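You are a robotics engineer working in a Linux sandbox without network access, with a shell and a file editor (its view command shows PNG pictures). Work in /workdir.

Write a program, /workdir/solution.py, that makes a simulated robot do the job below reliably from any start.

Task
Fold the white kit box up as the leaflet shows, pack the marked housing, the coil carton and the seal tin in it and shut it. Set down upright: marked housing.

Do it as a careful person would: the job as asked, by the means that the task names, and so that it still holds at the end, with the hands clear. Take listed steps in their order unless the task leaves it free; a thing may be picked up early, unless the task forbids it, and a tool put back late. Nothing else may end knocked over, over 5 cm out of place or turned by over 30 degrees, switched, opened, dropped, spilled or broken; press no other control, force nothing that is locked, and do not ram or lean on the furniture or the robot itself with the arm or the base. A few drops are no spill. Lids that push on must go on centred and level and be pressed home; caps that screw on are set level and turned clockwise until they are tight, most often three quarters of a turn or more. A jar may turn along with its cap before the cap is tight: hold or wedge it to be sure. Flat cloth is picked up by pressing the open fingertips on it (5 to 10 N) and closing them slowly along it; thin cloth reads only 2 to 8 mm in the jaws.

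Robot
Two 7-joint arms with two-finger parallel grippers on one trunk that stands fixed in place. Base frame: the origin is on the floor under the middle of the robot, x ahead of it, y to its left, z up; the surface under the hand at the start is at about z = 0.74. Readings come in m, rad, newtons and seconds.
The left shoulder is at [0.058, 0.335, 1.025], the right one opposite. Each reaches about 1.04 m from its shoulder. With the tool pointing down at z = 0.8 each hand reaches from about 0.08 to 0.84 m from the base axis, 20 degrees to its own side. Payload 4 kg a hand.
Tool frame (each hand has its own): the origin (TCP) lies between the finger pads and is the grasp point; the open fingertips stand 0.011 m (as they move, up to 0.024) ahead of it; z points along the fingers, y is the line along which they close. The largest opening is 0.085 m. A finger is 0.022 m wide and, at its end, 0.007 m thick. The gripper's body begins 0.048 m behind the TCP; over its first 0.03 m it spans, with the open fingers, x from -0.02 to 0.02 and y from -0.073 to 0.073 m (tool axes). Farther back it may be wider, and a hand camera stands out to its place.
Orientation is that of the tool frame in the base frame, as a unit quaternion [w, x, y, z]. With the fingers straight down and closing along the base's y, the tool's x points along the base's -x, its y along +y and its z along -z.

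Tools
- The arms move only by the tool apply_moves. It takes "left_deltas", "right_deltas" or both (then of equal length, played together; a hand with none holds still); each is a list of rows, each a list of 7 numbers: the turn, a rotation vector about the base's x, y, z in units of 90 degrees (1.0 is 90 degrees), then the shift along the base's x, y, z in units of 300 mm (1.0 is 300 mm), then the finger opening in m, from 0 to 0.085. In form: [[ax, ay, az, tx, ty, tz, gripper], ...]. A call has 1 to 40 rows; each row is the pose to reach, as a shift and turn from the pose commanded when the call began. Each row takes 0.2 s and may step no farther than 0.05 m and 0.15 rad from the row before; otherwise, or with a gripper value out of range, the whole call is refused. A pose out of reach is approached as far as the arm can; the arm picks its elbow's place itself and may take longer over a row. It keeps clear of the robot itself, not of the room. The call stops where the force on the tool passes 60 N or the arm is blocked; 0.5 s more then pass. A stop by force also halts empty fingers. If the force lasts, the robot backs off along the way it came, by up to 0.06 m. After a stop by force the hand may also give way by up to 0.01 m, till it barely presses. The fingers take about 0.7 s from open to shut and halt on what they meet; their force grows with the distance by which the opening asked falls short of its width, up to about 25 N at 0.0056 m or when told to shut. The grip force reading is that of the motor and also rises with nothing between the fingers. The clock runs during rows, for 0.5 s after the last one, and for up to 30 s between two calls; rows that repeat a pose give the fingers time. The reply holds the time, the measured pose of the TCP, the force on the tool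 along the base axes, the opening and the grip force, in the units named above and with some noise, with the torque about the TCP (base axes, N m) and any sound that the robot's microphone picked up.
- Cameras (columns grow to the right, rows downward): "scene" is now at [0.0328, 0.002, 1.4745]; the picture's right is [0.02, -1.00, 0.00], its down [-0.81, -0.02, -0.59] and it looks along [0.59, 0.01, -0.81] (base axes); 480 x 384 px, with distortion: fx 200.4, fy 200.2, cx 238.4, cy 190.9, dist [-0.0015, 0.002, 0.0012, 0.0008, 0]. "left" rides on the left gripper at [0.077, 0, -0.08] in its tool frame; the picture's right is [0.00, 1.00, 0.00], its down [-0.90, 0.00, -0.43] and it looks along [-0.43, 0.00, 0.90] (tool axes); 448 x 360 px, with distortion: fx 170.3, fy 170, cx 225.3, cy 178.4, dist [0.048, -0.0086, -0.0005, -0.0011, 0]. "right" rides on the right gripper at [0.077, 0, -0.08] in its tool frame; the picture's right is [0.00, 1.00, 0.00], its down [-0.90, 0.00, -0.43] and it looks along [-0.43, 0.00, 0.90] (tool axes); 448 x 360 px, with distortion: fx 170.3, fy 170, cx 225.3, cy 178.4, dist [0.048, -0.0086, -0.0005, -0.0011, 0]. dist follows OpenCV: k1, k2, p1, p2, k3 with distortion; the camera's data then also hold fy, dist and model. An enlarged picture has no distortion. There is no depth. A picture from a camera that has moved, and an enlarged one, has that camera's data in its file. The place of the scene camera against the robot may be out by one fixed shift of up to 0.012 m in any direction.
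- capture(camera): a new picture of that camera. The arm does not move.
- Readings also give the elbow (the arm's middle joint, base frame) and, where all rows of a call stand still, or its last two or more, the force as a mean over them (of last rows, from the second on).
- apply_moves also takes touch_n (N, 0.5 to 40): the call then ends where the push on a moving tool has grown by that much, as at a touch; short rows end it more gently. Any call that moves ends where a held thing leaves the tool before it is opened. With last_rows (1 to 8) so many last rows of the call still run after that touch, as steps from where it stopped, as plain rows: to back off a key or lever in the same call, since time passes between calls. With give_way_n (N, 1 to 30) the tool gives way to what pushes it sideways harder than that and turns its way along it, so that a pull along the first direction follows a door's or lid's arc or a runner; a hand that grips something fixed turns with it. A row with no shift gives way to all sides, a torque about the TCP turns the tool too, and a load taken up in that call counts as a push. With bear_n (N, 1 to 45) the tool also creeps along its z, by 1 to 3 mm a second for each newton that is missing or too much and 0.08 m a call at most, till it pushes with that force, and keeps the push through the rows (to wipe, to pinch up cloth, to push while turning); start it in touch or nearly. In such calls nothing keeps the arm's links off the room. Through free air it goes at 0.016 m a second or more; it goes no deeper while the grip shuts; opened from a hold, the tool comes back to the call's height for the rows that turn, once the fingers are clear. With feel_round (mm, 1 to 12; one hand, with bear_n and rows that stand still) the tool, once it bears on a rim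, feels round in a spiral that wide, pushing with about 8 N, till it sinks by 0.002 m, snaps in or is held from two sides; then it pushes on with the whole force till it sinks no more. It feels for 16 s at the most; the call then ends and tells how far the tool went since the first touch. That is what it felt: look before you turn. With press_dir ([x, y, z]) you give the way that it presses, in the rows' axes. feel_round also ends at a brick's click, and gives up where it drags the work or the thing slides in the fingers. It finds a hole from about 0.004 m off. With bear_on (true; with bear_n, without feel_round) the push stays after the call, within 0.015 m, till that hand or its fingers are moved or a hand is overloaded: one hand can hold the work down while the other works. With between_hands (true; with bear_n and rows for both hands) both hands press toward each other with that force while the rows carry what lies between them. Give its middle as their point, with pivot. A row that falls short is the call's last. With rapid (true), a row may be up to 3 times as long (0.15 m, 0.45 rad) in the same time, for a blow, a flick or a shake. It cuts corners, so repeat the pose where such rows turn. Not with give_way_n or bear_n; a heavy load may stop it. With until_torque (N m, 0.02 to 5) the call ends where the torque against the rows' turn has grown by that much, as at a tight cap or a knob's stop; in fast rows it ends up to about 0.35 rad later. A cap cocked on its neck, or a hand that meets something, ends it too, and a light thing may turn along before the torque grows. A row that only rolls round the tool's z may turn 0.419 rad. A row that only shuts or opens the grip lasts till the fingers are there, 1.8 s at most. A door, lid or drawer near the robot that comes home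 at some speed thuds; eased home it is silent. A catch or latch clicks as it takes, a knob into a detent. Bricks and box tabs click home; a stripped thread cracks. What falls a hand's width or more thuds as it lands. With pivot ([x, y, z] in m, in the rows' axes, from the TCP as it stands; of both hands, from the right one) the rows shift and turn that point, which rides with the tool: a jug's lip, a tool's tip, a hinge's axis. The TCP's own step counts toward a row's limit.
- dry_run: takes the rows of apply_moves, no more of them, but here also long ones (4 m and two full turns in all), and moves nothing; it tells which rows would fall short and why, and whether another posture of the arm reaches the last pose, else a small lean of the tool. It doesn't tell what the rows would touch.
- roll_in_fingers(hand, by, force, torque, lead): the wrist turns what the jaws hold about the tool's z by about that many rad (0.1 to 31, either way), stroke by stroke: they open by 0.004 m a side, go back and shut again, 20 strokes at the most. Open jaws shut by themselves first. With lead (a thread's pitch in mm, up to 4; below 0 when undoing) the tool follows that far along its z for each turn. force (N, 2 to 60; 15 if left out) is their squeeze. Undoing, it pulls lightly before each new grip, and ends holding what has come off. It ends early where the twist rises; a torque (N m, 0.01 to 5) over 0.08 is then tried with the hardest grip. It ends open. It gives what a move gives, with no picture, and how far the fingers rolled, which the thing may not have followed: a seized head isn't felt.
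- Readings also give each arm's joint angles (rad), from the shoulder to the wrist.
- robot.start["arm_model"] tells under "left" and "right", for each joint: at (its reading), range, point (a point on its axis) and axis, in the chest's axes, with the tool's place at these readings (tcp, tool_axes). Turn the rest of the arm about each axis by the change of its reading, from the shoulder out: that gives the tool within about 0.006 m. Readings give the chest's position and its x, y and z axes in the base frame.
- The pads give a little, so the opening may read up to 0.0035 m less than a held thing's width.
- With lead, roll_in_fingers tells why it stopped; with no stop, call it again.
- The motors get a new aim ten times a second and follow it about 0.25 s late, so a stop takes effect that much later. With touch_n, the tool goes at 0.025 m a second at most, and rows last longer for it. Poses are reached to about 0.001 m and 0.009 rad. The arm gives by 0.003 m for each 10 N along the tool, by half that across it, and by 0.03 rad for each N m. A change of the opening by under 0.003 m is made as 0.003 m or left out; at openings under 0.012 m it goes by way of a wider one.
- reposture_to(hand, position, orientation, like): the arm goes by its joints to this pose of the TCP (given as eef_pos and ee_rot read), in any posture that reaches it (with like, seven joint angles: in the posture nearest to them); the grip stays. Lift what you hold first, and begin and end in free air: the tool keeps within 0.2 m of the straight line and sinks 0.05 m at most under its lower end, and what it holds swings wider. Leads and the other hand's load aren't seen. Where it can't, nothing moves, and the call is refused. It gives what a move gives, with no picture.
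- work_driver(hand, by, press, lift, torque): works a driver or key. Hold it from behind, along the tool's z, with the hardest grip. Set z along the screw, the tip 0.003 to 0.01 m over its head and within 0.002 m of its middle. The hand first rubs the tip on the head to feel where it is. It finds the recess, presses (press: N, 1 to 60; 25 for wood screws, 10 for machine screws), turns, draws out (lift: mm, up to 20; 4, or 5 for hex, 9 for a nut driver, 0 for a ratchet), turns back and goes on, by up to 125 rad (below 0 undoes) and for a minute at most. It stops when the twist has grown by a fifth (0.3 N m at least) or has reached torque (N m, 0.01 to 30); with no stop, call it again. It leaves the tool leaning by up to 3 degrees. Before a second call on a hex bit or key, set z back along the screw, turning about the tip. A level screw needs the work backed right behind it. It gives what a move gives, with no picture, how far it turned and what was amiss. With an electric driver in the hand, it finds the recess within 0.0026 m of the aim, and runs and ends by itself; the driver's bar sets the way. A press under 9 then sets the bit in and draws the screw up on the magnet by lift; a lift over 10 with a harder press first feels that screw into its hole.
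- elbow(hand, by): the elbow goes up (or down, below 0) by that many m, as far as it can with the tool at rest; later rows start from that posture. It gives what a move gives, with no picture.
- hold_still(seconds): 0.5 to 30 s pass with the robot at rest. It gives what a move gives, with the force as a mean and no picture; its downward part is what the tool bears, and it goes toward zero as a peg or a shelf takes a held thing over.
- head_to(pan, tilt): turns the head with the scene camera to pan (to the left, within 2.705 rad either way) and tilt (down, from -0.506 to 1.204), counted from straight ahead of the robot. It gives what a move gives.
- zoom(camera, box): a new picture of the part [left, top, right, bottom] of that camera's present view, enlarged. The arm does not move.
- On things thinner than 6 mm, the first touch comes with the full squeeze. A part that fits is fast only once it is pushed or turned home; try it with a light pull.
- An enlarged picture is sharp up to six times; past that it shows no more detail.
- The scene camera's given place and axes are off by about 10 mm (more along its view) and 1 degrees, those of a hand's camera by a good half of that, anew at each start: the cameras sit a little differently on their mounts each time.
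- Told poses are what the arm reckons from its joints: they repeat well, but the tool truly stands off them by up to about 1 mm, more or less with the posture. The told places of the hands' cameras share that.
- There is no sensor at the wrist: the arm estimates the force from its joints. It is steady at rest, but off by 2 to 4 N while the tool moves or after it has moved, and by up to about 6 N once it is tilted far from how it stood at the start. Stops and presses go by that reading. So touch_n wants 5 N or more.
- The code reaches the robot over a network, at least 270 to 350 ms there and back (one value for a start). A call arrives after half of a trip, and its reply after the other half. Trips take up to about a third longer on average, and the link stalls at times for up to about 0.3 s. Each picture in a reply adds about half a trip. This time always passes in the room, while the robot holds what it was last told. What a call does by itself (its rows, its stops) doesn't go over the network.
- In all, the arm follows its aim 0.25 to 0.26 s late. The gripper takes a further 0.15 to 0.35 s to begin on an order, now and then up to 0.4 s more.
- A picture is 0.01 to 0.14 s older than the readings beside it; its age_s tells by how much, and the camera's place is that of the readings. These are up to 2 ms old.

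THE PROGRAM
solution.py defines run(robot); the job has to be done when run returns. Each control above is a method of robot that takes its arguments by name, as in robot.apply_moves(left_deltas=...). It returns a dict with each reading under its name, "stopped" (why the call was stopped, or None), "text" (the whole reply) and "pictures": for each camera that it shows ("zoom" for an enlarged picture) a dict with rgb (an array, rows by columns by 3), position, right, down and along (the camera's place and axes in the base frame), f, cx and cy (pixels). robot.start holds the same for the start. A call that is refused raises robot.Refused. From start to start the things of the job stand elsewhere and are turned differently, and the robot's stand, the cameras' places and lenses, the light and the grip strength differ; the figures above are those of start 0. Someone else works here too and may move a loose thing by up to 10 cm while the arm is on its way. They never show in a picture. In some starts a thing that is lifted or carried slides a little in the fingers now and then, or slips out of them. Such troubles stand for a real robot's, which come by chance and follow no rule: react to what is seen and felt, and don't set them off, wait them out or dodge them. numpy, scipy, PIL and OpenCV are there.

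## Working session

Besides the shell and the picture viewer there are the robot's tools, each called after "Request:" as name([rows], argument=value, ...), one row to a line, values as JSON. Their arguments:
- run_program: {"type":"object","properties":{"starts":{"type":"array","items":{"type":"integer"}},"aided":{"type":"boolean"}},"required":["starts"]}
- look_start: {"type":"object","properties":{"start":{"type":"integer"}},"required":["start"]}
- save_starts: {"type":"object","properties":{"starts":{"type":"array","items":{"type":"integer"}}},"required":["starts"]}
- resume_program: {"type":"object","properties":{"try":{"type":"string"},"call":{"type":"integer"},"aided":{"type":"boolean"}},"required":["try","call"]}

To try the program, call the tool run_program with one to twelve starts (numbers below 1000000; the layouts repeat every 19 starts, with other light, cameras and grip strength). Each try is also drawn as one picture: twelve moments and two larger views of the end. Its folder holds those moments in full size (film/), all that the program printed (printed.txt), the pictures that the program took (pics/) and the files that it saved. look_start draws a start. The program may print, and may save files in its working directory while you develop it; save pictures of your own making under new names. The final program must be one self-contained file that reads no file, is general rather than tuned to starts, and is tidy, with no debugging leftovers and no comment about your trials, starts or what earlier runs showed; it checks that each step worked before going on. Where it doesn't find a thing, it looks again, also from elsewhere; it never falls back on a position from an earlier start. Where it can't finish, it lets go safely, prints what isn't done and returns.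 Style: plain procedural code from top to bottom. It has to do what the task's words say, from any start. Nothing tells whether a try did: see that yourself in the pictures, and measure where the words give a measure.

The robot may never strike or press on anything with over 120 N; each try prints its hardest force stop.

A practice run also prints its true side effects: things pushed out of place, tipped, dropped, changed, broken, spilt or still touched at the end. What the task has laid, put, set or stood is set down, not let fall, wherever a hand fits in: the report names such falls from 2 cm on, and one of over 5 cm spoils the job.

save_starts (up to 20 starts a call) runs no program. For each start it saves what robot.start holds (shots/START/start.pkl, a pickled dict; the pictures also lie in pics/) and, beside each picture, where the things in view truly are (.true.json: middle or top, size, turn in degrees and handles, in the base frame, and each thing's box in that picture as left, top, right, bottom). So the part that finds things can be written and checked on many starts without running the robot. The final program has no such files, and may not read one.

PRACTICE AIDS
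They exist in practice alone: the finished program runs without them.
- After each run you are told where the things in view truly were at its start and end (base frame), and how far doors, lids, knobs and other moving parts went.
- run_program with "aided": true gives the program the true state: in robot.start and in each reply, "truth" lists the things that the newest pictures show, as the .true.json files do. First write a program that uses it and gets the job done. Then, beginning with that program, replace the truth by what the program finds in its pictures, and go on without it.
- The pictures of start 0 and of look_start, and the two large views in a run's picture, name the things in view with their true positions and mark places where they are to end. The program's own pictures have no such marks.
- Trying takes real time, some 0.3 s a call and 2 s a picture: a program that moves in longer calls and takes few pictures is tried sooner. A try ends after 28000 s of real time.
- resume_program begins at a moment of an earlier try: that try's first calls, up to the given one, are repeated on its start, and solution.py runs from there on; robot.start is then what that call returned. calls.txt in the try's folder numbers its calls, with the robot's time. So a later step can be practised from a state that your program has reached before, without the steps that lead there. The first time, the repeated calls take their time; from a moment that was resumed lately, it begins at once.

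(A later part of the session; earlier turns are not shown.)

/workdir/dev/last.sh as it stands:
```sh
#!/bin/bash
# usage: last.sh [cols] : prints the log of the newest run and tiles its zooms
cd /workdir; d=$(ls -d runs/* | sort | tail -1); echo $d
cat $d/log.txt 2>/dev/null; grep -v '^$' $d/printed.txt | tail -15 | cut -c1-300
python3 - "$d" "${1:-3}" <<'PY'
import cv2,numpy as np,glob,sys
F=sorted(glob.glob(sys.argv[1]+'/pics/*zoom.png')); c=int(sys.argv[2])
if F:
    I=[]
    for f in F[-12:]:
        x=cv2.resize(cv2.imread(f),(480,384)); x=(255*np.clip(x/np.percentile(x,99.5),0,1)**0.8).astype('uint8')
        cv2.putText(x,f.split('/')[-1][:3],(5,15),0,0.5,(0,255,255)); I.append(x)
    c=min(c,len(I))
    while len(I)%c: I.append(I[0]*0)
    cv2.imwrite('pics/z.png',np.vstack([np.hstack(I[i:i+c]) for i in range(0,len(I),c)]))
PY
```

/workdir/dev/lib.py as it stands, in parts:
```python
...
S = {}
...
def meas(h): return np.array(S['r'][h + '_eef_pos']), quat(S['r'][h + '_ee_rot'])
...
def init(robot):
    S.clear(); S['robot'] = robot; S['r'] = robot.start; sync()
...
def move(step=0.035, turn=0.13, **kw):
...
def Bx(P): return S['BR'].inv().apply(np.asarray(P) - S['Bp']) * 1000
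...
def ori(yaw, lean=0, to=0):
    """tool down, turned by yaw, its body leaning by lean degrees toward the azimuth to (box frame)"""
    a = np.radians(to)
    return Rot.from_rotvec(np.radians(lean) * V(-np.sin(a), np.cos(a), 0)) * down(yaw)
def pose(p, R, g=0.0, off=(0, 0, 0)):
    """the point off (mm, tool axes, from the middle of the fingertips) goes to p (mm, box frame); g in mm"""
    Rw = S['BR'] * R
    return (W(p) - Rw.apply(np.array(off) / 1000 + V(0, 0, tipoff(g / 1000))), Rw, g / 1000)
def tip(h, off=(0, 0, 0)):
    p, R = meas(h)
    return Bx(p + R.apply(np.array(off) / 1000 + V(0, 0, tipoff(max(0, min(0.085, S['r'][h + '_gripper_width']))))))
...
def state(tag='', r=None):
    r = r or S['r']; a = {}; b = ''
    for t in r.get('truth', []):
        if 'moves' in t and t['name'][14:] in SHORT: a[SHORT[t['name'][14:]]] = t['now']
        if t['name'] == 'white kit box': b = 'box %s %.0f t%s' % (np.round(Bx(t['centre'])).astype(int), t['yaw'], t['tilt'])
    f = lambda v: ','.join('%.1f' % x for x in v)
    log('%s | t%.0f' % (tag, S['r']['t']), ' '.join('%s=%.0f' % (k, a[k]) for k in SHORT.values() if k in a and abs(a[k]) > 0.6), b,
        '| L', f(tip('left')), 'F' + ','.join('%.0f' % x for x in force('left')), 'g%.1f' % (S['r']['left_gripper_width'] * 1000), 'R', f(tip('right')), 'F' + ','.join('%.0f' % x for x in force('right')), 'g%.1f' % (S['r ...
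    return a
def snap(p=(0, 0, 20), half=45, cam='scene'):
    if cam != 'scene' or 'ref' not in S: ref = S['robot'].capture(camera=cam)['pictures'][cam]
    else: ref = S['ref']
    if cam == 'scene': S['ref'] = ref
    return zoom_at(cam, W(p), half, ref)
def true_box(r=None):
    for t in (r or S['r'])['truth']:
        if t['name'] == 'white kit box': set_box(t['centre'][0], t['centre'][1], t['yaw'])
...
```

View /workdir/pics/z.png

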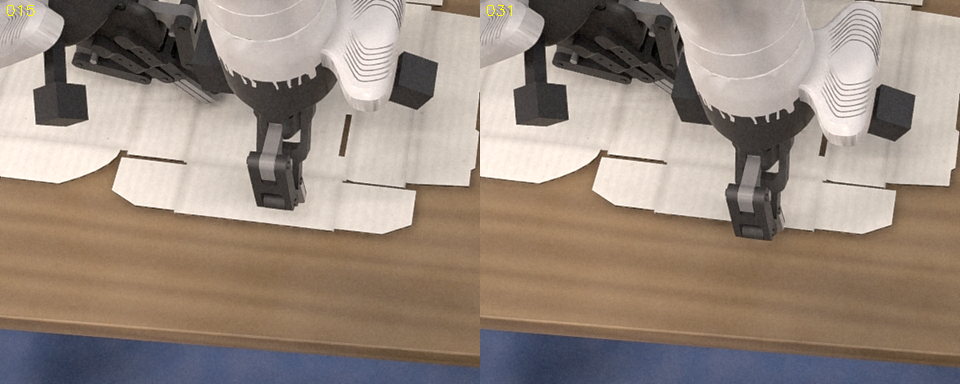

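```bash
cd /workdir; cat > dev/e2.py <<'EOF'
def run(robot):
    init(robot); true_box()
    RL=ori(0,35,90); RR=ori(90,4,180)
    def fin(x,z,R=RR,y=-30): return pose((x,y,z),R,85,(0,42.5,0))
    move(left=pose((-20,50,80),RL), right=fin(-130,80))
    move(left=pose((-20,50,15),RL), right=fin(-130,15))
    move(left=pose((-20,50,-4),RL),right=fin(-128,0),step=0.004); state('touch L')
    def arc(a,rad): 
        a=np.radians(a); return fin(-81.5-rad*np.cos(a),0+rad*np.sin(a))
    for rad,angs in ((39,(0,0,10,20,30,45)),(36,(0,0,10,20,30,45)),(33,(0,0,10,20,30,45))):
        move(right=[fin(-128,10),fin(-128,0),fin(-125,0)],step=0.01)
        move(right=[arc(a,rad) for a in angs]); a=state('arc%d'%rad)
        if a['Ls']>20: break
    r=snap((-80,0,10))
    move(right=[fin(-130,10)],step=0.005); state('rel')
    for x in (-100,-91,-83,-75,-65):
        move(right=[fin(-115,12),fin(x,25)],step=0.01); state('in%d'%x)
        move(right=[fin(-125,15)],step=0.01); state('rel')
    r=snap((-80,0,10))
    S['r']=robot.hold_still(seconds=10); state('wait')
EOF
cat dev/lib.py dev/e2.py > solution.py
```

```text
(no output)
```

Request:
run_program(starts=[12], aided=true)

```text
start 12: the program ran to its end; ended at 51 s after 24 calls; force stops 0; side effects: kit box is still touched; picture: runs/008_start12/film.png
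truly, at the start (base frame, m): white kit box middle [0.454, 0.152, 0.741], turned -3.0 degrees; marked housing middle [0.461, -0.198, 0.756], turned 101.0 degrees; white kit box inside top [0.454, 0.153, 0.743], turned -3.0 degrees; coil carton middle [0.374, -0.121, 0.755], turned 73.0 degrees; seal tin middle [0.57, -0.194, 0.75], turned -49.0 degrees; white kit box right side middle [0.557, 0.147, 0.741], turned to 0.0 degrees (shut 90.0, open 0.0); white kit box right front ear middle [0.553, 0.062, 0.741], turned to -0.0 degrees (shut 90.0, open 0.0); white kit box front wall middle [0.45, 0.069, 0.741], turned to -0.0 degrees (shut 90.0, open 0.0); white kit box right back ear middle [0.561, 0.229, 0.741], turned to 0.0 degrees (shut 90.0, open 0.0); white kit box wall top middle [0.449, 0.044, 0.741], turned to -0.0 degrees (shut 90.0, open 0.0); white kit box back wall middle [0.458, 0.235, 0.741], turned to -0.0 degrees (shut 90.0, open 0.0); white kit box inner wall middle [0.448, 0.019, 0.741], turned to 0.0 degrees (shut 90.0, open 0.0); white kit box left side middle [0.351, 0.157, 0.741], turned to 0.0 degrees (shut 90.0, open 0.0); leaflet middle [0.769, 0.034, 0.873], turned -96.0 degrees; white kit box right lid wing middle [0.555, 0.311, 0.741], turned to 0.0 degrees (shut 90.0, open 0.0); white kit box left front ear middle [0.347, 0.072, 0.741], turned to -0.0 degrees (shut 90.0, open 0.0)
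truly, at the end (base frame, m): white kit box middle [0.46, 0.152, 0.741], turned -1.0 degrees; marked housing middle [0.461, -0.198, 0.756], turned 101.0 degrees; white kit box inside top [0.46, 0.153, 0.743], turned -1.0 degrees; coil carton middle [0.374, -0.121, 0.755], turned 73.0 degrees; seal tin middle [0.57, -0.194, 0.75], turned -49.0 degrees; white kit box back wall middle [0.461, 0.235, 0.742], turned to 0.5 degrees (shut 90.0, open 0.0); white kit box left side middle [0.357, 0.153, 0.746], turned to 11.0 degrees (shut 90.0, open 0.0); white kit box left front ear middle [0.355, 0.068, 0.746], turned to -0.0 degrees (shut 90.0, open 0.0); white kit box left back ear middle [0.358, 0.236, 0.745], turned to 0.2 degrees (shut 90.0, open 0.0); white kit box lid middle [0.462, 0.313, 0.742], turned to -0.2 degrees (shut 90.0, open 0.0); white kit box front wall middle [0.458, 0.068, 0.742], turned to -0.0 degrees (shut 90.0, open 0.0); white kit box wall top middle [0.458, 0.044, 0.742], turned to -0.0 degrees (shut 90.0, open 0.0); white kit box left lid wing middle [0.37, 0.317, 0.742], turned to -0.0 degrees (shut 90.0, open 0.0); white kit box right back ear middle [0.564, 0.232, 0.742], turned to 0.7 degrees (shut 90.0, open 0.0); white kit box right side middle [0.563, 0.15, 0.742], turned to 0.1 degrees (shut 90.0, open 0.0); white kit box inner wall middle [0.457, 0.019, 0.742], turned to -0.0 degrees (shut 90.0, open 0.0)
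truly, parts that move: white kit box right side turns from 90 (shut) to 0 (open) degrees: 0 at the start, 0 to 0.1 on the way, 0.1 at the end; white kit box right front ear turns from 90 (shut) to 0 (open) degrees: -0 at the start, -0 to -0 on the way, -0 at the end; white kit box front wall turns from 90 (shut) to 0 (open) degrees: -0 at the start, -0.1 to -0 on the way, -0 at the end; white kit box right back ear turns from 90 (shut) to 0 (open) degrees: 0 at the start, 0 to 0.7 on the way, 0.7 at the end; white kit box wall top turns from 90 (shut) to 0 (open) degrees: -0 at the start, -0 to -0 on the way, -0 at the end; white kit box back wall turns from 90 (shut) to 0 (open) degrees: -0 at the start, -0 to 0.5 on the way, 0.5 at the end; white kit box inner wall turns from 90 (shut) to 0 (open) degrees: 0 at the start, 0 to 0 on the way, -0 at the end; white kit box left side turns from 90 (shut) to 0 (open) degrees: 0 at the start, 0 to 29.8 on the way, 11 at the end
```

```bash
cd /workdir; dev/last.sh
```

```text
runs/008_start12
touch L | t6  box [0 0 1] -3 t0 | L -20.2,49.4,4.7 F-2,1,24 g0.0 R -85.6,-30.2,3.8 F-0,-0,2 g85.1 
arc39 | t10 Ls=1 box [ 1 -1  1] -3 t0 | L -19.9,49.2,4.8 F-1,1,23 g0.0 R -66.5,-30.2,30.7 F1,-0,1 g85.1 
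arc36 | t14 RBe=1 box [ 3 -1  1] -2 t0 | L -18.3,49.0,4.9 F0,-1,22 g0.0 R -64.7,-31.2,28.6 F1,0,1 g85.1 
arc33 | t18 Ls=30 RBe=1 box [5 0 1] -1 t0 | L -16.5,48.9,4.7 F2,-1,21 g0.0 R -69.4,-31.0,24.6 F-8,-1,1 g85.6 
rel | t21 Ls=11 RBe=1 box [6 0 1] -1 t0 | L -16.2,48.9,4.7 F2,-1,22 g0.0 R -88.2,-30.5,12.6 F-1,-0,-1 g85.1 
in-100 | t22 Ls=11 RBe=1 box [6 0 1] -1 t0 | L -16.2,48.9,4.7 F2,-1,22 g0.0 R -57.7,-30.6,28.1 F0,0,-1 g85.1 
rel | t24 Ls=11 RBe=1 box [6 0 1] -1 t0 | L -16.2,48.9,4.7 F2,-1,22 g0.0 R -82.7,-30.7,18.1 F1,-0,-0 g85.1 
in-91 | t26 Ls=11 RBe=1 box [6 0 1] -1 t0 | L -16.3,48.9,4.7 F2,-1,21 g0.0 R -48.6,-30.3,28.3 F1,0,-0 g85.1 
rel | t27 Ls=11 RBe=1 box [6 0 1] -1 t0 | L -16.3,48.9,4.7 F2,-1,22 g0.0 R -82.9,-30.6,18.3 F1,2,0 g85.1 
in-83 | t29 Ls=11 RBe=1 box [6 0 1] -1 t0 | L -16.3,48.9,4.7 F2,-1,22 g0.0 R -41.0,-30.8,28.0 F0,0,0 g85.1 
rel | t31 Ls=11 RBe=1 box [6 0 1] -1 t0 | L -16.3,48.9,4.7 F2,-1,22 g0.0 R -82.7,-31.0,18.8 F2,1,1 g85.1 
in-75 | t33 Ls=11 RBe=1 box [6 0 1] -1 t0 | L -16.4,48.9,4.7 F2,-1,22 g0.0 R -32.8,-30.7,28.4 F0,-1,-0 g85.1 
rel | t35 Ls=11 RBe=1 box [6 0 1] -1 t0 | L -16.4,48.9,4.7 F2,-1,22 g0.0 R -82.6,-31.2,18.4 F1,-1,-1 g85.1 
in-65 | t38 Ls=11 RBe=1 box [6 0 1] -1 t0 | L -16.4,48.9,4.7 F2,-1,22 g0.0 R -22.6,-30.7,27.8 F1,1,-0 g85.1 
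rel | t40 Ls=11 RBe=1 box [6 0 1] -1 t0 | L -16.4,48.9,4.7 F2,-1,22 g0.0 R -82.8,-30.7,18.0 F0,-1,-0 g85.1 
wait | t51 Ls=11 RBe=1 box [6 0 1] -1 t0 | L -16.6,48.9,4.7 F2,-1,22 g0.0 R -82.7,-30.6,18.0 F0,-1,-1 g85.1 
```

```bash
cd /workdir; cat > dev/e2.py <<'EOF'
def run(robot):
    init(robot); true_box()
    RL=ori(0,35,90)
    def fin(x,z,t=4,y=-25): return pose((x,y,z),ori(90,t,180),85,(0,42.5,0))
    move(left=pose((-20,50,80),RL), right=fin(-130,80))
    move(left=pose((-20,50,15),RL), right=fin(-130,15))
    move(left=pose((-23,50,-6),RL),right=fin(-128,0,2),step=0.004); state('touch L')
    def arc(a,rad,t): 
        a=np.radians(a); return fin(-81.5-rad*np.cos(a),-0.5+rad*np.sin(a),t)
    move(right=[arc(0,38,2),arc(0,32,2),arc(0,31,2),arc(8,31,4),arc(16,32,10),arc(24,33,17),arc(32,34,24)]); state('lift')
    move(right=[fin(-105,18,25)],step=0.005); state('wedge')
    r=snap((-80,0,10))
    move(right=[fin(-130,10,20)],step=0.01); state('rel')
    for x in (-100,-91,-83,-75,-65,-55):
        t=20 if x<-95 else 0
        move(right=[fin(-125,8,20),fin(-105,15,20),fin(x,25,t)],step=0.01); state('in%d'%x)
        S['r']=robot.hold_still(seconds=1); state('   held')
        move(right=[fin(-125,15,10)],step=0.01); state('   rel')
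    r=snap((-80,0,10))
    S['r']=robot.hold_still(seconds=10); state('wait')
    S['r']=robot.hold_still(seconds=30); state('wait')
EOF
cat dev/lib.py dev/e2.py > solution.py
```

```text
(no output)
```

Request:
run_program(starts=[12], aided=true)

```text
start 12: the program ran to its end; ended at 93 s after 29 calls; force stops 0; side effects: kit box is still touched; picture: runs/009_start12/film.png
truly, at the start (base frame, m): white kit box middle [0.454, 0.152, 0.741], turned -3.0 degrees; marked housing middle [0.461, -0.198, 0.756], turned 101.0 degrees; white kit box inside top [0.454, 0.153, 0.743], turned -3.0 degrees; coil carton middle [0.374, -0.121, 0.755], turned 73.0 degrees; seal tin middle [0.57, -0.194, 0.75], turned -49.0 degrees; white kit box right side middle [0.557, 0.147, 0.741], turned to 0.0 degrees (shut 90.0, open 0.0); white kit box right front ear middle [0.553, 0.062, 0.741], turned to -0.0 degrees (shut 90.0, open 0.0); white kit box front wall middle [0.45, 0.069, 0.741], turned to -0.0 degrees (shut 90.0, open 0.0); white kit box right back ear middle [0.561, 0.229, 0.741], turned to 0.0 degrees (shut 90.0, open 0.0); white kit box wall top middle [0.449, 0.044, 0.741], turned to -0.0 degrees (shut 90.0, open 0.0); white kit box back wall middle [0.458, 0.235, 0.741], turned to -0.0 degrees (shut 90.0, open 0.0); white kit box inner wall middle [0.448, 0.019, 0.741], turned to 0.0 degrees (shut 90.0, open 0.0); white kit box left side middle [0.351, 0.157, 0.741], turned to 0.0 degrees (shut 90.0, open 0.0); leaflet middle [0.769, 0.034, 0.873], turned -96.0 degrees; white kit box right lid wing middle [0.555, 0.311, 0.741], turned to 0.0 degrees (shut 90.0, open 0.0); white kit box left front ear middle [0.347, 0.072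, 0.741], turned to -0.0 degrees (shut 90.0, open 0.0)
truly, at the end (base frame, m): white kit box middle [0.457, 0.152, 0.741], turned -2.0 degrees; marked housing middle [0.461, -0.198, 0.756], turned 101.0 degrees; white kit box inside top [0.457, 0.153, 0.743], turned -2.0 degrees; coil carton middle [0.374, -0.121, 0.755], turned 73.0 degrees; seal tin middle [0.57, -0.194, 0.75], turned -49.0 degrees; white kit box back wall middle [0.459, 0.235, 0.741], turned to 0.3 degrees (shut 90.0, open 0.0); white kit box left side middle [0.354, 0.155, 0.742], turned to 0.7 degrees (shut 90.0, open 0.0); white kit box left front ear middle [0.352, 0.069, 0.742], turned to -0.0 degrees (shut 90.0, open 0.0); white kit box left back ear middle [0.357, 0.237, 0.742], turned to 0.2 degrees (shut 90.0, open 0.0); white kit box lid middle [0.462, 0.313, 0.742], turned to -0.2 degrees (shut 90.0, open 0.0); white kit box front wall middle [0.455, 0.068, 0.742], turned to -0.0 degrees (shut 90.0, open 0.0); white kit box left lid wing middle [0.369, 0.318, 0.742], turned to -0.0 degrees (shut 90.0, open 0.0); white kit box wall top middle [0.454, 0.044, 0.742], turned to -0.0 degrees (shut 90.0, open 0.0); white kit box right back ear middle [0.562, 0.231, 0.742], turned to 0.3 degrees (shut 90.0, open 0.0); white kit box right side middle [0.56, 0.149, 0.742], turned to 0.1 degrees (shut 90.0, open 0.0); white kit box inner wall middle [0.453, 0.019, 0.742], turned to -0.0 degrees (shut 90.0, open 0.0)
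truly, parts that move: white kit box right side turns from 90 (shut) to 0 (open) degrees: 0 at the start, 0 to 0.1 on the way, 0.1 at the end; white kit box right front ear turns from 90 (shut) to 0 (open) degrees: -0 at the start, -0 to -0 on the way, -0 at the end; white kit box front wall turns from 90 (shut) to 0 (open) degrees: -0 at the start, -0 to -0 on the way, -0 at the end; white kit box right back ear turns from 90 (shut) to 0 (open) degrees: 0 at the start, 0 to 0.3 on the way, 0.3 at the end; white kit box wall top turns from 90 (shut) to 0 (open) degrees: -0 at the start, -0 to -0 on the way, -0 at the end; white kit box back wall turns from 90 (shut) to 0 (open) degrees: -0 at the start, -0 to 0.4 on the way, 0.3 at the end; white kit box inner wall turns from 90 (shut) to 0 (open) degrees: 0 at the start, 0 to 0 on the way, -0 at the end; white kit box left side turns from 90 (shut) to 0 (open) degrees: 0 at the start, 0 to 0.7 on the way, 0.7 at the end
```

```bash
cd /workdir; dev/last.sh
```

```text
runs/009_start12
touch L | t7  box [0 0 1] -3 t0 | L -21.2,49.5,4.8 F-0,2,27 g0.0 R -85.9,-25.5,2.3 F-0,0,1 g85.1 
lift | t9  box [4 0 1] -2 t0 | L -18.7,49.8,4.7 F3,2,26 g0.0 R -72.3,-24.9,34.8 F1,1,0 g85.1 
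wedge | t10  box [4 0 1] -2 t0 | L -18.7,49.7,4.7 F2,0,27 g0.0 R -66.7,-25.2,36.7 F0,1,1 g85.1 
rel | t13  box [4 0 1] -2 t0 | L -18.8,49.7,4.7 F3,0,27 g0.0 R -90.7,-25.7,24.6 F1,2,1 g85.1 
in-100 | t15  box [4 0 1] -2 t0 | L -18.8,49.7,4.7 F2,0,27 g0.0 R -60.2,-25.4,40.1 F-1,1,-0 g85.1 
   held | t16  box [4 0 1] -2 t0 | L -18.8,49.7,4.7 F2,0,27 g0.0 R -60.2,-25.3,40.0 F-1,0,-0 g85.1 
   rel | t18  box [4 0 1] -2 t0 | L -18.8,49.7,4.7 F2,0,27 g0.0 R -83.9,-24.9,22.6 F0,0,1 g85.1 
in-91 | t20  box [4 0 1] -2 t0 | L -18.9,49.7,4.6 F2,1,27 g0.0 R -48.6,-25.0,26.1 F-0,-1,0 g85.1 
   held | t22  box [3 0 1] -2 t0 | L -18.9,49.7,4.6 F2,0,27 g0.0 R -48.6,-25.3,25.6 F-2,-0,0 g85.1 
   rel | t24  box [3 0 1] -2 t0 | L -18.9,49.7,4.6 F3,0,26 g0.0 R -82.9,-25.7,22.6 F1,-1,0 g85.1 
in-83 | t26  box [3 0 1] -2 t0 | L -18.9,49.7,4.6 F2,0,27 g0.0 R -41.2,-25.2,25.4 F-0,-1,1 g85.1 
   held | t28  box [3 0 1] -2 t0 | L -18.9,49.7,4.6 F2,1,27 g0.0 R -41.1,-25.2,25.6 F-0,-1,1 g85.1 
   rel | t30  box [3 0 1] -2 t0 | L -18.9,49.7,4.6 F3,-0,27 g0.0 R -83.5,-25.7,22.9 F0,-0,-0 g85.1 
in-75 | t32 Ls=1 box [3 0 1] -2 t0 | L -19.0,49.7,4.6 F2,-0,26 g0.0 R -32.2,-25.3,25.1 F1,1,-1 g85.1 
   held | t34 Ls=1 box [3 0 1] -2 t0 | L -19.0,49.8,4.6 F2,0,26 g0.0 R -32.8,-25.6,25.5 F1,1,-0 g85.1 
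   rel | t36 Ls=1 box [3 0 1] -2 t0 | L -19.0,49.8,4.6 F3,-0,26 g0.0 R -82.8,-25.5,23.0 F2,-1,1 g85.1 
in-65 | t39 Ls=1 box [3 0 1] -2 t0 | L -19.0,49.8,4.6 F2,0,26 g0.0 R -22.9,-25.2,24.5 F0,1,0 g85.1 
   held | t41 Ls=1 box [3 0 1] -2 t0 | L -19.0,49.8,4.6 F2,1,26 g0.0 R -23.1,-25.4,25.7 F0,-0,-1 g85.1 
   rel | t43 Ls=1 box [3 0 1] -2 t0 | L -19.1,49.8,4.6 F2,0,27 g0.0 R -83.7,-26.1,22.9 F1,1,-0 g85.1 
in-55 | t46 Ls=1 box [3 0 1] -2 t0 | L -19.1,49.8,4.6 F2,0,27 g0.0 R -13.0,-25.4,25.2 F-0,0,1 g85.1 
   held | t48 Ls=1 box [3 0 1] -2 t0 | L -19.1,49.8,4.6 F2,0,27 g0.0 R -12.7,-25.7,25.0 F-0,-1,0 g85.1 
   rel | t51 Ls=1 box [3 0 1] -2 t0 | L -19.1,49.8,4.6 F2,0,27 g0.0 R -83.7,-24.9,22.8 F1,-0,1 g85.1 
wait | t62 Ls=1 box [3 0 1] -2 t0 | L -19.3,49.8,4.5 F2,0,27 g0.0 R -83.5,-25.1,22.7 F1,-0,2 g85.1 
wait | t93 Ls=1 box [3 0 1] -2 t0 | L -19.5,49.8,4.9 F2,0,26 g0.0 R -83.5,-25.1,22.7 F1,-0,1 g85.1 
```

```bash
cd /workdir; cat > dev/e2.py <<'EOF'
def run(robot):
    init(robot); true_box()
    RL=ori(0,35,90)
    def fin(x,z,t=4,y=-25): return pose((x,y,z+7*np.sin(np.radians(t))),ori(90,t,180),85,(0,42.5,0))
    move(left=pose((-20,50,80),RL), right=fin(-130,80))
    move(left=pose((-20,50,15),RL), right=fin(-130,15))
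    move(left=pose((-23,50,-6),RL),right=fin(-130,5,2),step=0.004); state('touch L')
    def tilt():
        R=meas('right')[1]; y=S['BR'].inv().apply(R.apply([0,1,0])); return -np.degrees(np.arcsin(y[2]))
    for t in (6,10,14,18):
      for pre in (5,8):
        bx=[Bx(b['centre'])[0] for b in S['r']['truth'] if b['name']=='white kit box'][0]
        e=-123.3+bx
        move(right=[fin(e-5,6,t),fin(e-3,-1,t),fin(e-3,-1,t)],step=0.01); state('t%d pre%d %.1f'%(t,pre,tilt()))
        move(right=[fin(e+pre,-1,t),fin(e+pre,-1,t)],step=0.004); state('   push %.1f'%tilt())
        move(right=[fin(e+pre+0.5,3,t)],step=0.004); a=state('   up %.1f'%tilt())
        S['r']=robot.hold_still(seconds=1); state('   held')
        move(right=[fin(e-4,3,t)],step=0.01); state('   rel')
EOF
cat dev/lib.py dev/e2.py > solution.py; sed -i "s/'box %s %.0f t%s' % (np.round(Bx(t\['centre'\])).astype(int), t\['yaw'\], t\['tilt'\])/'box %d,%d,%d %.0f' % (*np.round(Bx(t['centre'])), t['yaw']) + (' tilt%s' % t['tilt'] if t['tilt'] else '')/" dev/lib.py; cat dev/lib.py dev/e2.py > solution.py; sed -i 's/^cat $d\/log.txt 2>\/dev\/null;/cat $d\/log.txt 2>\/dev\/null | sed -E "$2";/' dev/last.sh
```

```text
(no output)
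```

Request:
run_program(starts=[12], aided=true)

```text
start 12: the program ran to its end; ended at 64 s after 43 calls; force stops 0; side effects: kit box is still touched; kit box back is still touched; picture: runs/010_start12/film.png
truly, at the start (base frame, m): white kit box middle [0.454, 0.152, 0.741], turned -3.0 degrees; marked housing middle [0.461, -0.198, 0.756], turned 101.0 degrees; white kit box inside top [0.454, 0.153, 0.743], turned -3.0 degrees; coil carton middle [0.374, -0.121, 0.755], turned 73.0 degrees; seal tin middle [0.57, -0.194, 0.75], turned -49.0 degrees; white kit box right side middle [0.557, 0.147, 0.741], turned to 0.0 degrees (shut 90.0, open 0.0); white kit box right front ear middle [0.553, 0.062, 0.741], turned to -0.0 degrees (shut 90.0, open 0.0); white kit box front wall middle [0.45, 0.069, 0.741], turned to -0.0 degrees (shut 90.0, open 0.0); white kit box right back ear middle [0.561, 0.229, 0.741], turned to 0.0 degrees (shut 90.0, open 0.0); white kit box wall top middle [0.449, 0.044, 0.741], turned to -0.0 degrees (shut 90.0, open 0.0); white kit box back wall middle [0.458, 0.235, 0.741], turned to -0.0 degrees (shut 90.0, open 0.0); white kit box inner wall middle [0.448, 0.019, 0.741], turned to 0.0 degrees (shut 90.0, open 0.0); white kit box left side middle [0.351, 0.157, 0.741], turned to 0.0 degrees (shut 90.0, open 0.0); leaflet middle [0.769, 0.034, 0.873], turned -96.0 degrees; white kit box right lid wing middle [0.555, 0.311, 0.741], turned to 0.0 degrees (shut 90.0, open 0.0); white kit box left front ear middle [0.347, 0.072, 0.741], turned to -0.0 degrees (shut 90.0, open 0.0)
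truly, at the end (base frame, m): white kit box middle [0.459, 0.151, 0.741], turned -1.0 degrees; marked housing middle [0.461, -0.198, 0.756], turned 101.0 degrees; white kit box inside top [0.459, 0.153, 0.743], turned -1.0 degrees; coil carton middle [0.374, -0.121, 0.755], turned 73.0 degrees; seal tin middle [0.57, -0.194, 0.75], turned -49.0 degrees; white kit box left side middle [0.356, 0.153, 0.742], turned to 1.5 degrees (shut 90.0, open 0.0); white kit box back wall middle [0.461, 0.235, 0.741], turned to 0.2 degrees (shut 90.0, open 0.0); white kit box left front ear middle [0.355, 0.068, 0.742], turned to -0.0 degrees (shut 90.0, open 0.0); white kit box left back ear middle [0.358, 0.236, 0.742], turned to 0.2 degrees (shut 90.0, open 0.0); white kit box lid middle [0.462, 0.313, 0.742], turned to -0.1 degrees (shut 90.0, open 0.0); white kit box front wall middle [0.458, 0.068, 0.742], turned to -0.0 degrees (shut 90.0, open 0.0); white kit box left lid wing middle [0.369, 0.317, 0.742], turned to -0.0 degrees (shut 90.0, open 0.0); white kit box right back ear middle [0.563, 0.233, 0.742], turned to 0.2 degrees (shut 90.0, open 0.0); white kit box wall top middle [0.458, 0.043, 0.742], turned to -0.0 degrees (shut 90.0, open 0.0); white kit box right side middle [0.562, 0.15, 0.742], turned to 0.1 degrees (shut 90.0, open 0.0); white kit box inner wall middle [0.457, 0.019, 0.742], turned to -0.0 degrees (shut 90.0, open 0.0)
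truly, parts that move: white kit box right side turns from 90 (shut) to 0 (open) degrees: 0 at the start, 0 to 0.1 on the way, 0.1 at the end; white kit box right front ear turns from 90 (shut) to 0 (open) degrees: -0 at the start, -0 to -0 on the way, -0 at the end; white kit box front wall turns from 90 (shut) to 0 (open) degrees: -0 at the start, -0 to -0 on the way, -0 at the end; white kit box right back ear turns from 90 (shut) to 0 (open) degrees: 0 at the start, 0 to 0.2 on the way, 0.2 at the end; white kit box wall top turns from 90 (shut) to 0 (open) degrees: -0 at the start, -0 to -0 on the way, -0 at the end; white kit box back wall turns from 90 (shut) to 0 (open) degrees: -0 at the start, -0 to 0.2 on the way, 0.2 at the end; white kit box inner wall turns from 90 (shut) to 0 (open) degrees: 0 at the start, 0 to 0 on the way, -0 at the end; white kit box left side turns from 90 (shut) to 0 (open) degrees: 0 at the start, 0 to 4.4 on the way, 1.5 at the end
```

```bash
cd /workdir; dev/last.sh 3 's/L .* R /R /'
```

```text
runs/010_start12
touch R -87.5,-25.3,7.0 F1,0,1 g85.1 
t6 pre5 5.7 | t8  box 0,0,1 -3 | R -84.4,-25.2,5.3 F2,1,2 g85.1 
   push 5.3 | t10  box 0,0,1 -3 | R -81.5,-24.9,4.9 F-4,-1,3 g85.6 
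   up 5.6 | t11 Ls=2 box 0,0,1 -3 | R -81.2,-25.0,6.4 F-5,-0,-0 g85.1 
   held | t13 Ls=2 box 1,0,1 -3 | R -80.7,-25.3,6.5 F-5,-1,0 g85.1 
   rel | t14 Ls=2 box 1,0,1 -3 | R -85.7,-25.5,8.4 F2,0,1 g85.1 
t6 pre8 5.8 | t15 Ls=2 box 1,0,1 -3 | R -83.6,-24.9,5.3 F-0,-1,2 g85.1 
   push 5.2 | t17 Ls=2 box 1,0,1 -3 | R -80.3,-24.7,4.8 F-10,-2,4 g85.6 
   up 5.4 | t18 Ls=4 box 2,0,1 -2 | R -79.4,-25.3,6.4 F-9,-1,0 g85.6 
   held | t20 Ls=4 box 2,0,1 -2 | R -78.9,-25.5,6.4 F-8,-2,0 g85.6 
   rel | t21 Ls=2 box 2,0,1 -2 | R -84.1,-25.8,8.3 F0,1,1 g85.1 
t10 pre5 9.9 | t22 Ls=2 box 2,0,1 -2 | R -83.0,-25.3,8.4 F1,-1,2 g85.6 
   push 9.4 | t24 Ls=2 box 2,0,1 -2 | R -79.4,-24.9,8.1 F-4,-2,3 g85.6 
   up 9.5 | t25 Ls=3 box 3,0,1 -2 | R -78.9,-24.5,9.6 F-4,-2,-1 g85.1 
   held | t27 Ls=4 box 3,0,1 -2 | R -78.8,-24.6,9.9 F-4,-2,-1 g85.1 
   rel | t28 Ls=2 box 3,0,1 -2 | R -83.3,-25.6,11.2 F0,0,-0 g85.1 
t10 pre8 9.8 | t29 Ls=2 box 3,0,1 -2 | R -81.6,-25.3,8.6 F2,-1,2 g85.1 
   push 9.0 | t31 Ls=2 box 3,0,1 -2 | R -78.9,-24.3,7.8 F-9,-1,5 g85.6 
   up 9.2 | t32 Ls=4 box 3,0,1 -2 | R -78.2,-24.5,9.6 F-8,-1,-0 g85.6 
   held | t34 Ls=4 box 3,-1,1 -2 | R -77.6,-24.9,9.7 F-8,-2,-1 g85.6 
   rel | t35 Ls=2 box 4,-1,1 -2 | R -82.6,-24.9,11.5 F1,-0,-0 g85.1 
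t14 pre5 13.7 | t37 Ls=2 box 4,-1,1 -2 | R -81.1,-24.8,11.7 F2,0,2 g85.1 
   push 13.3 | t38 Ls=2 box 4,-1,1 -2 | R -78.6,-24.6,11.2 F-6,0,4 g85.6 
   up 13.4 | t39 Ls=3 box 4,-1,1 -2 | R -78.3,-24.4,12.6 F-7,0,0 g85.6 
   held | t41 Ls=3 box 4,-1,1 -2 | R -78.2,-24.5,12.7 F-7,0,0 g85.1 
   rel | t42 Ls=2 box 4,-1,1 -2 | R -82.1,-24.9,15.3 F0,1,1 g85.1 
t14 pre8 13.9 | t44 Ls=2 box 4,-1,1 -2 | R -81.9,-25.1,12.0 F0,0,1 g85.1 
   push 13.2 | t45 Ls=1 box 4,-1,1 -2 | R -78.0,-24.0,11.0 F-8,-2,4 g85.6 
   up 13.2 | t46 Ls=4 box 4,-1,1 -1 | R -77.7,-24.2,13.3 F-9,-2,1 g85.6 
   held | t48 Ls=4 box 5,0,1 -1 | R -77.2,-24.5,13.4 F-8,-3,1 g85.6 
   rel | t49 Ls=2 box 5,0,1 -1 | R -82.3,-24.9,15.7 F1,1,-0 g85.1 
t18 pre5 17.9 | t51 Ls=2 box 5,0,1 -1 | R -81.2,-25.1,15.2 F1,-1,4 g85.1 
   push 17.3 | t52 Ls=2 box 5,0,1 -1 | R -78.0,-23.9,14.4 F-4,-2,3 g85.6 
   up 17.4 | t53 Ls=4 box 5,-1,1 -1 | R -77.9,-24.2,16.2 F-5,1,-0 g85.1 
   held | t55 Ls=4 box 5,-1,1 -1 | R -77.8,-24.3,16.6 F-5,1,0 g85.1 
   rel | t56 Ls=1 box 5,-1,1 -1 | R -82.5,-25.0,17.6 F0,-1,1 g85.1 
t18 pre8 17.9 | t58 Ls=1 box 5,-1,1 -1 | R -81.1,-24.9,15.1 F2,-1,2 g85.1 
   push 17.1 | t59 Ls=1 box 5,-1,1 -1 | R -77.7,-23.6,14.2 F-11,-1,4 g85.6 
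   up 17.2 | t60 Ls=4 box 5,-1,1 -1 | R -77.5,-23.9,16.3 F-10,-1,-0 g85.6 
   held | t62 Ls=4 box 5,-1,1 -1 | R -77.2,-24.2,16.3 F-10,-1,-0 g85.6 
   rel | t64 Ls=2 box 5,-1,1 -1 | R -81.7,-25.4,17.9 F1,1,0 g85.1 
```

```bash
cd /workdir; cat > dev/e2.py <<'EOF'
def run(robot):
    init(robot); true_box()
    RL=ori(0,35,90)
    def fin(x,z,t=4,y=-25): return pose((x,y,z+7*np.sin(np.radians(t))),ori(90,t,180),85,(0,42.5,0))
    move(left=pose((-20,50,80),RL), right=fin(-130,80))
    move(left=pose((-20,50,15),RL), right=fin(-130,15))
    move(left=pose((-23,50,-6),RL),right=fin(-130,5,2),step=0.004); state('touch L')
    def st(tag): state(tag+' '+str(np.round(tip('right',(0,42.5,0))[::2],1)))
    t=12
    move(right=[fin(-128,6,t),fin(-126,-1,t),fin(-126,-1,t)],step=0.01); st('down')
    for a in (0,4,8,12,16,20,25,30,40,50):
        rad=32 if a<35 else 34
        move(right=[fin(-81.5-rad*np.cos(np.radians(a)),rad*np.sin(np.radians(a))-1,t)]*3,step=0.004); st('a%d'%a)
    move(right=[fin(-130,5,t)],step=0.01); st('   rel')
    for x in (-100,-91,-83,-75,-65,-55):
        t=12 if x<-90 else 0
        move(right=[fin(-125,5,20),fin(-105,13,20),fin(x,25,t),fin(x,25,t),fin(x,25,t)],step=0.01); st('in%d'%x)
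        move(right=[fin(-125,15,10)],step=0.01); st('   rel')
    r=snap((-80,0,10))
    S['r']=robot.hold_still(seconds=10); state('wait')
    S['r']=robot.hold_still(seconds=30); state('wait')
EOF
cat dev/lib.py dev/e2.py > solution.py
```

```text
(no output)
```

Request:
run_program(starts=[12], aided=true)

```text
start 12: the program ran to its end; ended at 99 s after 31 calls; force stops 0; side effects: kit box is still touched; kit box back is still touched; picture: runs/011_start12/film.png
truly, at the start (base frame, m): white kit box middle [0.454, 0.152, 0.741], turned -3.0 degrees; marked housing middle [0.461, -0.198, 0.756], turned 101.0 degrees; white kit box inside top [0.454, 0.153, 0.743], turned -3.0 degrees; coil carton middle [0.374, -0.121, 0.755], turned 73.0 degrees; seal tin middle [0.57, -0.194, 0.75], turned -49.0 degrees; white kit box right side middle [0.557, 0.147, 0.741], turned to 0.0 degrees (shut 90.0, open 0.0); white kit box right front ear middle [0.553, 0.062, 0.741], turned to -0.0 degrees (shut 90.0, open 0.0); white kit box front wall middle [0.45, 0.069, 0.741], turned to -0.0 degrees (shut 90.0, open 0.0); white kit box right back ear middle [0.561, 0.229, 0.741], turned to 0.0 degrees (shut 90.0, open 0.0); white kit box wall top middle [0.449, 0.044, 0.741], turned to -0.0 degrees (shut 90.0, open 0.0); white kit box back wall middle [0.458, 0.235, 0.741], turned to -0.0 degrees (shut 90.0, open 0.0); white kit box inner wall middle [0.448, 0.019, 0.741], turned to 0.0 degrees (shut 90.0, open 0.0); white kit box left side middle [0.351, 0.157, 0.741], turned to 0.0 degrees (shut 90.0, open 0.0); leaflet middle [0.769, 0.034, 0.873], turned -96.0 degrees; white kit box right lid wing middle [0.555, 0.311, 0.741],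 turned to 0.0 degrees (shut 90.0, open 0.0); white kit box left front ear middle [0.347, 0.072, 0.741], turned to -0.0 degrees (shut 90.0, open 0.0)
truly, at the end (base frame, m): white kit box middle [0.458, 0.152, 0.741], turned -1.0 degrees; marked housing middle [0.461, -0.198, 0.756], turned 101.0 degrees; white kit box inside top [0.458, 0.153, 0.743], turned -1.0 degrees; coil carton middle [0.374, -0.121, 0.755], turned 73.0 degrees; seal tin middle [0.57, -0.194, 0.75], turned -49.0 degrees; white kit box back wall middle [0.46, 0.235, 0.741], turned to 0.3 degrees (shut 90.0, open 0.0); white kit box left side middle [0.355, 0.154, 0.743], turned to 3.0 degrees (shut 90.0, open 0.0); white kit box left front ear middle [0.353, 0.069, 0.743], turned to -0.0 degrees (shut 90.0, open 0.0); white kit box left back ear middle [0.357, 0.237, 0.743], turned to 0.2 degrees (shut 90.0, open 0.0); white kit box lid middle [0.462, 0.313, 0.742], turned to -0.1 degrees (shut 90.0, open 0.0); white kit box front wall middle [0.456, 0.068, 0.742], turned to -0.0 degrees (shut 90.0, open 0.0); white kit box left lid wing middle [0.369, 0.318, 0.742], turned to -0.0 degrees (shut 90.0, open 0.0); white kit box right back ear middle [0.563, 0.232, 0.742], turned to 0.2 degrees (shut 90.0, open 0.0); white kit box wall top middle [0.455, 0.043, 0.742], turned to -0.0 degrees (shut 90.0, open 0.0); white kit box right side middle [0.561, 0.149, 0.742], turned to 0.1 degrees (shut 90.0, open 0.0); white kit box inner wall middle [0.454, 0.019, 0.742], turned to -0.0 degrees (shut 90.0, open 0.0)
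truly, parts that move: white kit box right side turns from 90 (shut) to 0 (open) degrees: 0 at the start, 0 to 0.1 on the way, 0.1 at the end; white kit box right front ear turns from 90 (shut) to 0 (open) degrees: -0 at the start, -0 to -0 on the way, -0 at the end; white kit box front wall turns from 90 (shut) to 0 (open) degrees: -0 at the start, -0 to -0 on the way, -0 at the end; white kit box right back ear turns from 90 (shut) to 0 (open) degrees: 0 at the start, 0 to 0.2 on the way, 0.2 at the end; white kit box wall top turns from 90 (shut) to 0 (open) degrees: -0 at the start, -0 to -0 on the way, -0 at the end; white kit box back wall turns from 90 (shut) to 0 (open) degrees: -0 at the start, -0 to 0.3 on the way, 0.3 at the end; white kit box inner wall turns from 90 (shut) to 0 (open) degrees: 0 at the start, 0 to 0 on the way, -0 at the end; white kit box left side turns from 90 (shut) to 0 (open) degrees: 0 at the start, 0 to 16.8 on the way, 3 at the end
```

```bash
cd /workdir; dev/last.sh 3 's/L .* R [^ ]* /R /'
```

```text
runs/011_start12
touch R F0,1,0 g85.1 
down [-126.2    1.4] | t10  box 0,0,1 -3 | R F1,0,3 g85.1 
a0 [-121.8    1.5] | t12  box 1,0,1 -2 | R F-9,-3,4 g85.6 
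a4 [-121.3    2. ] | t13 Ls=1 box 2,0,1 -2 | R F-8,-2,1 g85.6 
a8 [-120.5    2.8] | t15 Ls=2 box 2,0,1 -2 | R F-9,-3,1 g85.6 
a12 [-119.9    5. ] | t16 Ls=5 box 3,0,1 -2 | R F-8,-3,0 g85.6 
a16 [-119.4    7.5] | t18 Ls=8 box 3,0,1 -2 | R F-8,-1,-0 g85.6 
a20 [-118.6    8.7] | t19 Ls=10 box 4,0,1 -2 | R F-9,-1,-1 g85.6 
a25 [-117.8   11.3] | t20 Ls=13 box 4,0,1 -2 | R F-9,-1,-1 g85.6 
a30 [-116.7   13.8] | t22 Ls=17 box 4,0,1 -2 | R F-8,-2,-1 g85.6 
a40 [-107.8   22.5] | t24 Ls=3 box 5,0,1 -1 | R F1,0,-1 g85.1 
a50 [-103.9   26.6] | t25 Ls=3 box 4,0,1 -1 | R F1,1,1 g85.1 
   rel [-130.4    6.4] | t27 Ls=3 box 4,0,1 -1 | R F0,-1,0 g85.1 
in-100 [-100.3   26.2] | t29 Ls=3 box 4,0,1 -1 | R F1,-0,0 g85.1 
   rel [-124.9   16.4] | t31 Ls=3 box 4,0,1 -1 | R F1,-0,1 g85.1 
in-91 [-91.1  26.7] | t33 Ls=3 box 4,0,1 -1 | R F0,-1,-0 g85.1 
   rel [-125.5   16.1] | t35 Ls=3 box 4,0,1 -1 | R F1,0,-0 g85.1 
in-83 [-83.1  24.9] | t38 Ls=3 box 4,0,1 -1 | R F0,0,0 g85.1 
   rel [-125.3   16.7] | t40 Ls=3 box 4,0,1 -1 | R F0,-1,-0 g85.1 
in-75 [-75.2  25.6] | t43 Ls=3 box 4,0,1 -1 | R F1,1,1 g85.1 
   rel [-125.2   16.8] | t45 Ls=3 box 4,0,1 -1 | R F1,-0,1 g85.1 
in-65 [-65.6  25. ] | t48 Ls=3 box 4,0,1 -1 | R F-0,1,0 g85.1 
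   rel [-124.7   16.3] | t50 Ls=3 box 4,0,1 -1 | R F1,0,1 g85.1 
in-55 [-55.5  25.1] | t54 Ls=3 box 4,0,1 -1 | R F1,-1,1 g85.1 
   rel [-124.8   16.8] | t56 Ls=3 box 4,0,1 -1 | R F2,0,1 g85.1 
wait | t68 Ls=3 box 4,0,1 -1 | R F2,0,1 g85.1 
wait | t98 Ls=3 box 4,0,1 -1 | R F2,0,1 g85.1 
```

```bash
cd /workdir; cat > dev/e2.py <<'EOF'
def run(robot):
    init(robot); true_box()
    RL=ori(0,35,90)
    def fin(x,z,t=4,y=-15): return pose((x,y,z+7*np.sin(np.radians(t))),ori(90,t,180),85,(0,42.5,0))
    move(left=pose((-20,50,80),RL), right=fin(-130,80))
    move(left=pose((-20,50,15),RL), right=fin(-130,15))
    move(left=pose((-20,50,-6),RL),right=fin(-130,5,2),step=0.004); state('touch L')
    def st(tag): state(tag+' '+str(np.round(tip('right',(0,42.5,0))[::2],1)))
    t=12
    move(right=[fin(-128,6,t),fin(-126,-1,t),fin(-126,-1,t)],step=0.01); st('down')
    def arc(a): return fin(-81.5-41.8*np.cos(np.radians(a))+11,41.8*np.sin(np.radians(a))-0.5-a/20,t)
    move(right=[arc(0),arc(0)],left=pose((-26,50,-6),RL),step=0.004); st('push')
    move(right=[arc(a) for a in (5,10,15,20)],step=0.004); st('a20')
    move(right=[arc(a) for a in (25,30,35,40)],step=0.004); st('a40')
    move(right=[fin(-130,22,t),fin(-130,3,t)],left=pose((-20,50,-6),RL),step=0.01); st('   rel')
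    for x in (-100,-91,-83,-75,-65,-55):
        t=12 if x<-90 else 0
        move(right=[fin(-125,5,20),fin(-105,13,20),fin(x,25,t),fin(x,25,t),fin(x,25,t)],step=0.01); st('in%d'%x)
        move(right=[fin(-125,15,10)],step=0.01); st('   rel')
    r=snap((-80,0,10))
    S['r']=robot.hold_still(seconds=10); state('wait')
    S['r']=robot.hold_still(seconds=30); state('wait')
EOF
cat dev/lib.py dev/e2.py > solution.py
```

```text
(no output)
```

Request:
run_program(starts=[12], aided=true)

```text
start 12: the program ran to its end; ended at 89 s after 24 calls; force stops 0; side effects: kit box is still touched; kit box back is still touched; picture: runs/012_start12/film.png
truly, at the start (base frame, m): white kit box middle [0.454, 0.152, 0.741], turned -3.0 degrees; marked housing middle [0.461, -0.198, 0.756], turned 101.0 degrees; white kit box inside top [0.454, 0.153, 0.743], turned -3.0 degrees; coil carton middle [0.374, -0.121, 0.755], turned 73.0 degrees; seal tin middle [0.57, -0.194, 0.75], turned -49.0 degrees; white kit box right side middle [0.557, 0.147, 0.741], turned to 0.0 degrees (shut 90.0, open 0.0); white kit box right front ear middle [0.553, 0.062, 0.741], turned to -0.0 degrees (shut 90.0, open 0.0); white kit box front wall middle [0.45, 0.069, 0.741], turned to -0.0 degrees (shut 90.0, open 0.0); white kit box right back ear middle [0.561, 0.229, 0.741], turned to 0.0 degrees (shut 90.0, open 0.0); white kit box wall top middle [0.449, 0.044, 0.741], turned to -0.0 degrees (shut 90.0, open 0.0); white kit box back wall middle [0.458, 0.235, 0.741], turned to -0.0 degrees (shut 90.0, open 0.0); white kit box inner wall middle [0.448, 0.019, 0.741], turned to 0.0 degrees (shut 90.0, open 0.0); white kit box left side middle [0.351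, 0.157, 0.741], turned to 0.0 degrees (shut 90.0, open 0.0); leaflet middle [0.769, 0.034, 0.873], turned -96.0 degrees; white kit box right lid wing middle [0.555, 0.311, 0.741], turned to 0.0 degrees (shut 90.0, open 0.0); white kit box left front ear middle [0.347, 0.072, 0.741], turned to -0.0 degrees (shut 90.0, open 0.0)
truly, at the end (base frame, m): white kit box middle [0.459, 0.151, 0.741], turned -1.0 degrees; marked housing middle [0.461, -0.198, 0.756], turned 101.0 degrees; white kit box inside top [0.459, 0.153, 0.743], turned -1.0 degrees; coil carton middle [0.374, -0.121, 0.755], turned 73.0 degrees; seal tin middle [0.57, -0.194, 0.75], turned -49.0 degrees; white kit box left side middle [0.369, 0.153, 0.761], turned to 67.0 degrees (shut 90.0, open 0.0); white kit box back wall middle [0.461, 0.235, 0.742], turned to 0.4 degrees (shut 90.0, open 0.0); white kit box left back ear middle [0.371, 0.236, 0.761], turned to -0.2 degrees (shut 90.0, open 0.0); white kit box left front ear middle [0.367, 0.068, 0.761], turned to -0.0 degrees (shut 90.0, open 0.0); white kit box lid middle [0.462, 0.313, 0.742], turned to -0.4 degrees (shut 90.0, open 0.0); white kit box front wall middle [0.457, 0.068, 0.742], turned to -0.1 degrees (shut 90.0, open 0.0); white kit box right back ear middle [0.563, 0.232, 0.742], turned to 0.3 degrees (shut 90.0, open 0.0); white kit box left lid wing middle [0.369, 0.317, 0.742], turned to -0.0 degrees (shut 90.0, open 0.0); white kit box wall top middle [0.457, 0.043, 0.742], turned to -0.0 degrees (shut 90.0, open 0.0); white kit box right side middle [0.562, 0.149, 0.742], turned to 0.1 degrees (shut 90.0, open 0.0); white kit box right lid wing middle [0.555, 0.313, 0.742], turned to -0.0 degrees (shut 90.0, open 0.0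)
truly, parts that move: white kit box right side turns from 90 (shut) to 0 (open) degrees: 0 at the start, 0 to 0.1 on the way, 0.1 at the end; white kit box right front ear turns from 90 (shut) to 0 (open) degrees: -0 at the start, -0 to -0 on the way, -0 at the end; white kit box front wall turns from 90 (shut) to 0 (open) degrees: -0 at the start, -0.1 to -0 on the way, -0.1 at the end; white kit box right back ear turns from 90 (shut) to 0 (open) degrees: 0 at the start, 0 to 0.3 on the way, 0.3 at the end; white kit box wall top turns from 90 (shut) to 0 (open) degrees: -0 at the start, -0 to -0 on the way, -0 at the end; white kit box back wall turns from 90 (shut) to 0 (open) degrees: -0 at the start, -0 to 0.4 on the way, 0.4 at the end; white kit box inner wall turns from 90 (shut) to 0 (open) degrees: 0 at the start, 0 to 0 on the way, -0 at the end; white kit box left side turns from 90 (shut) to 0 (open) degrees: 0 at the start, 0 to 130.7 on the way, 67 at the end
```

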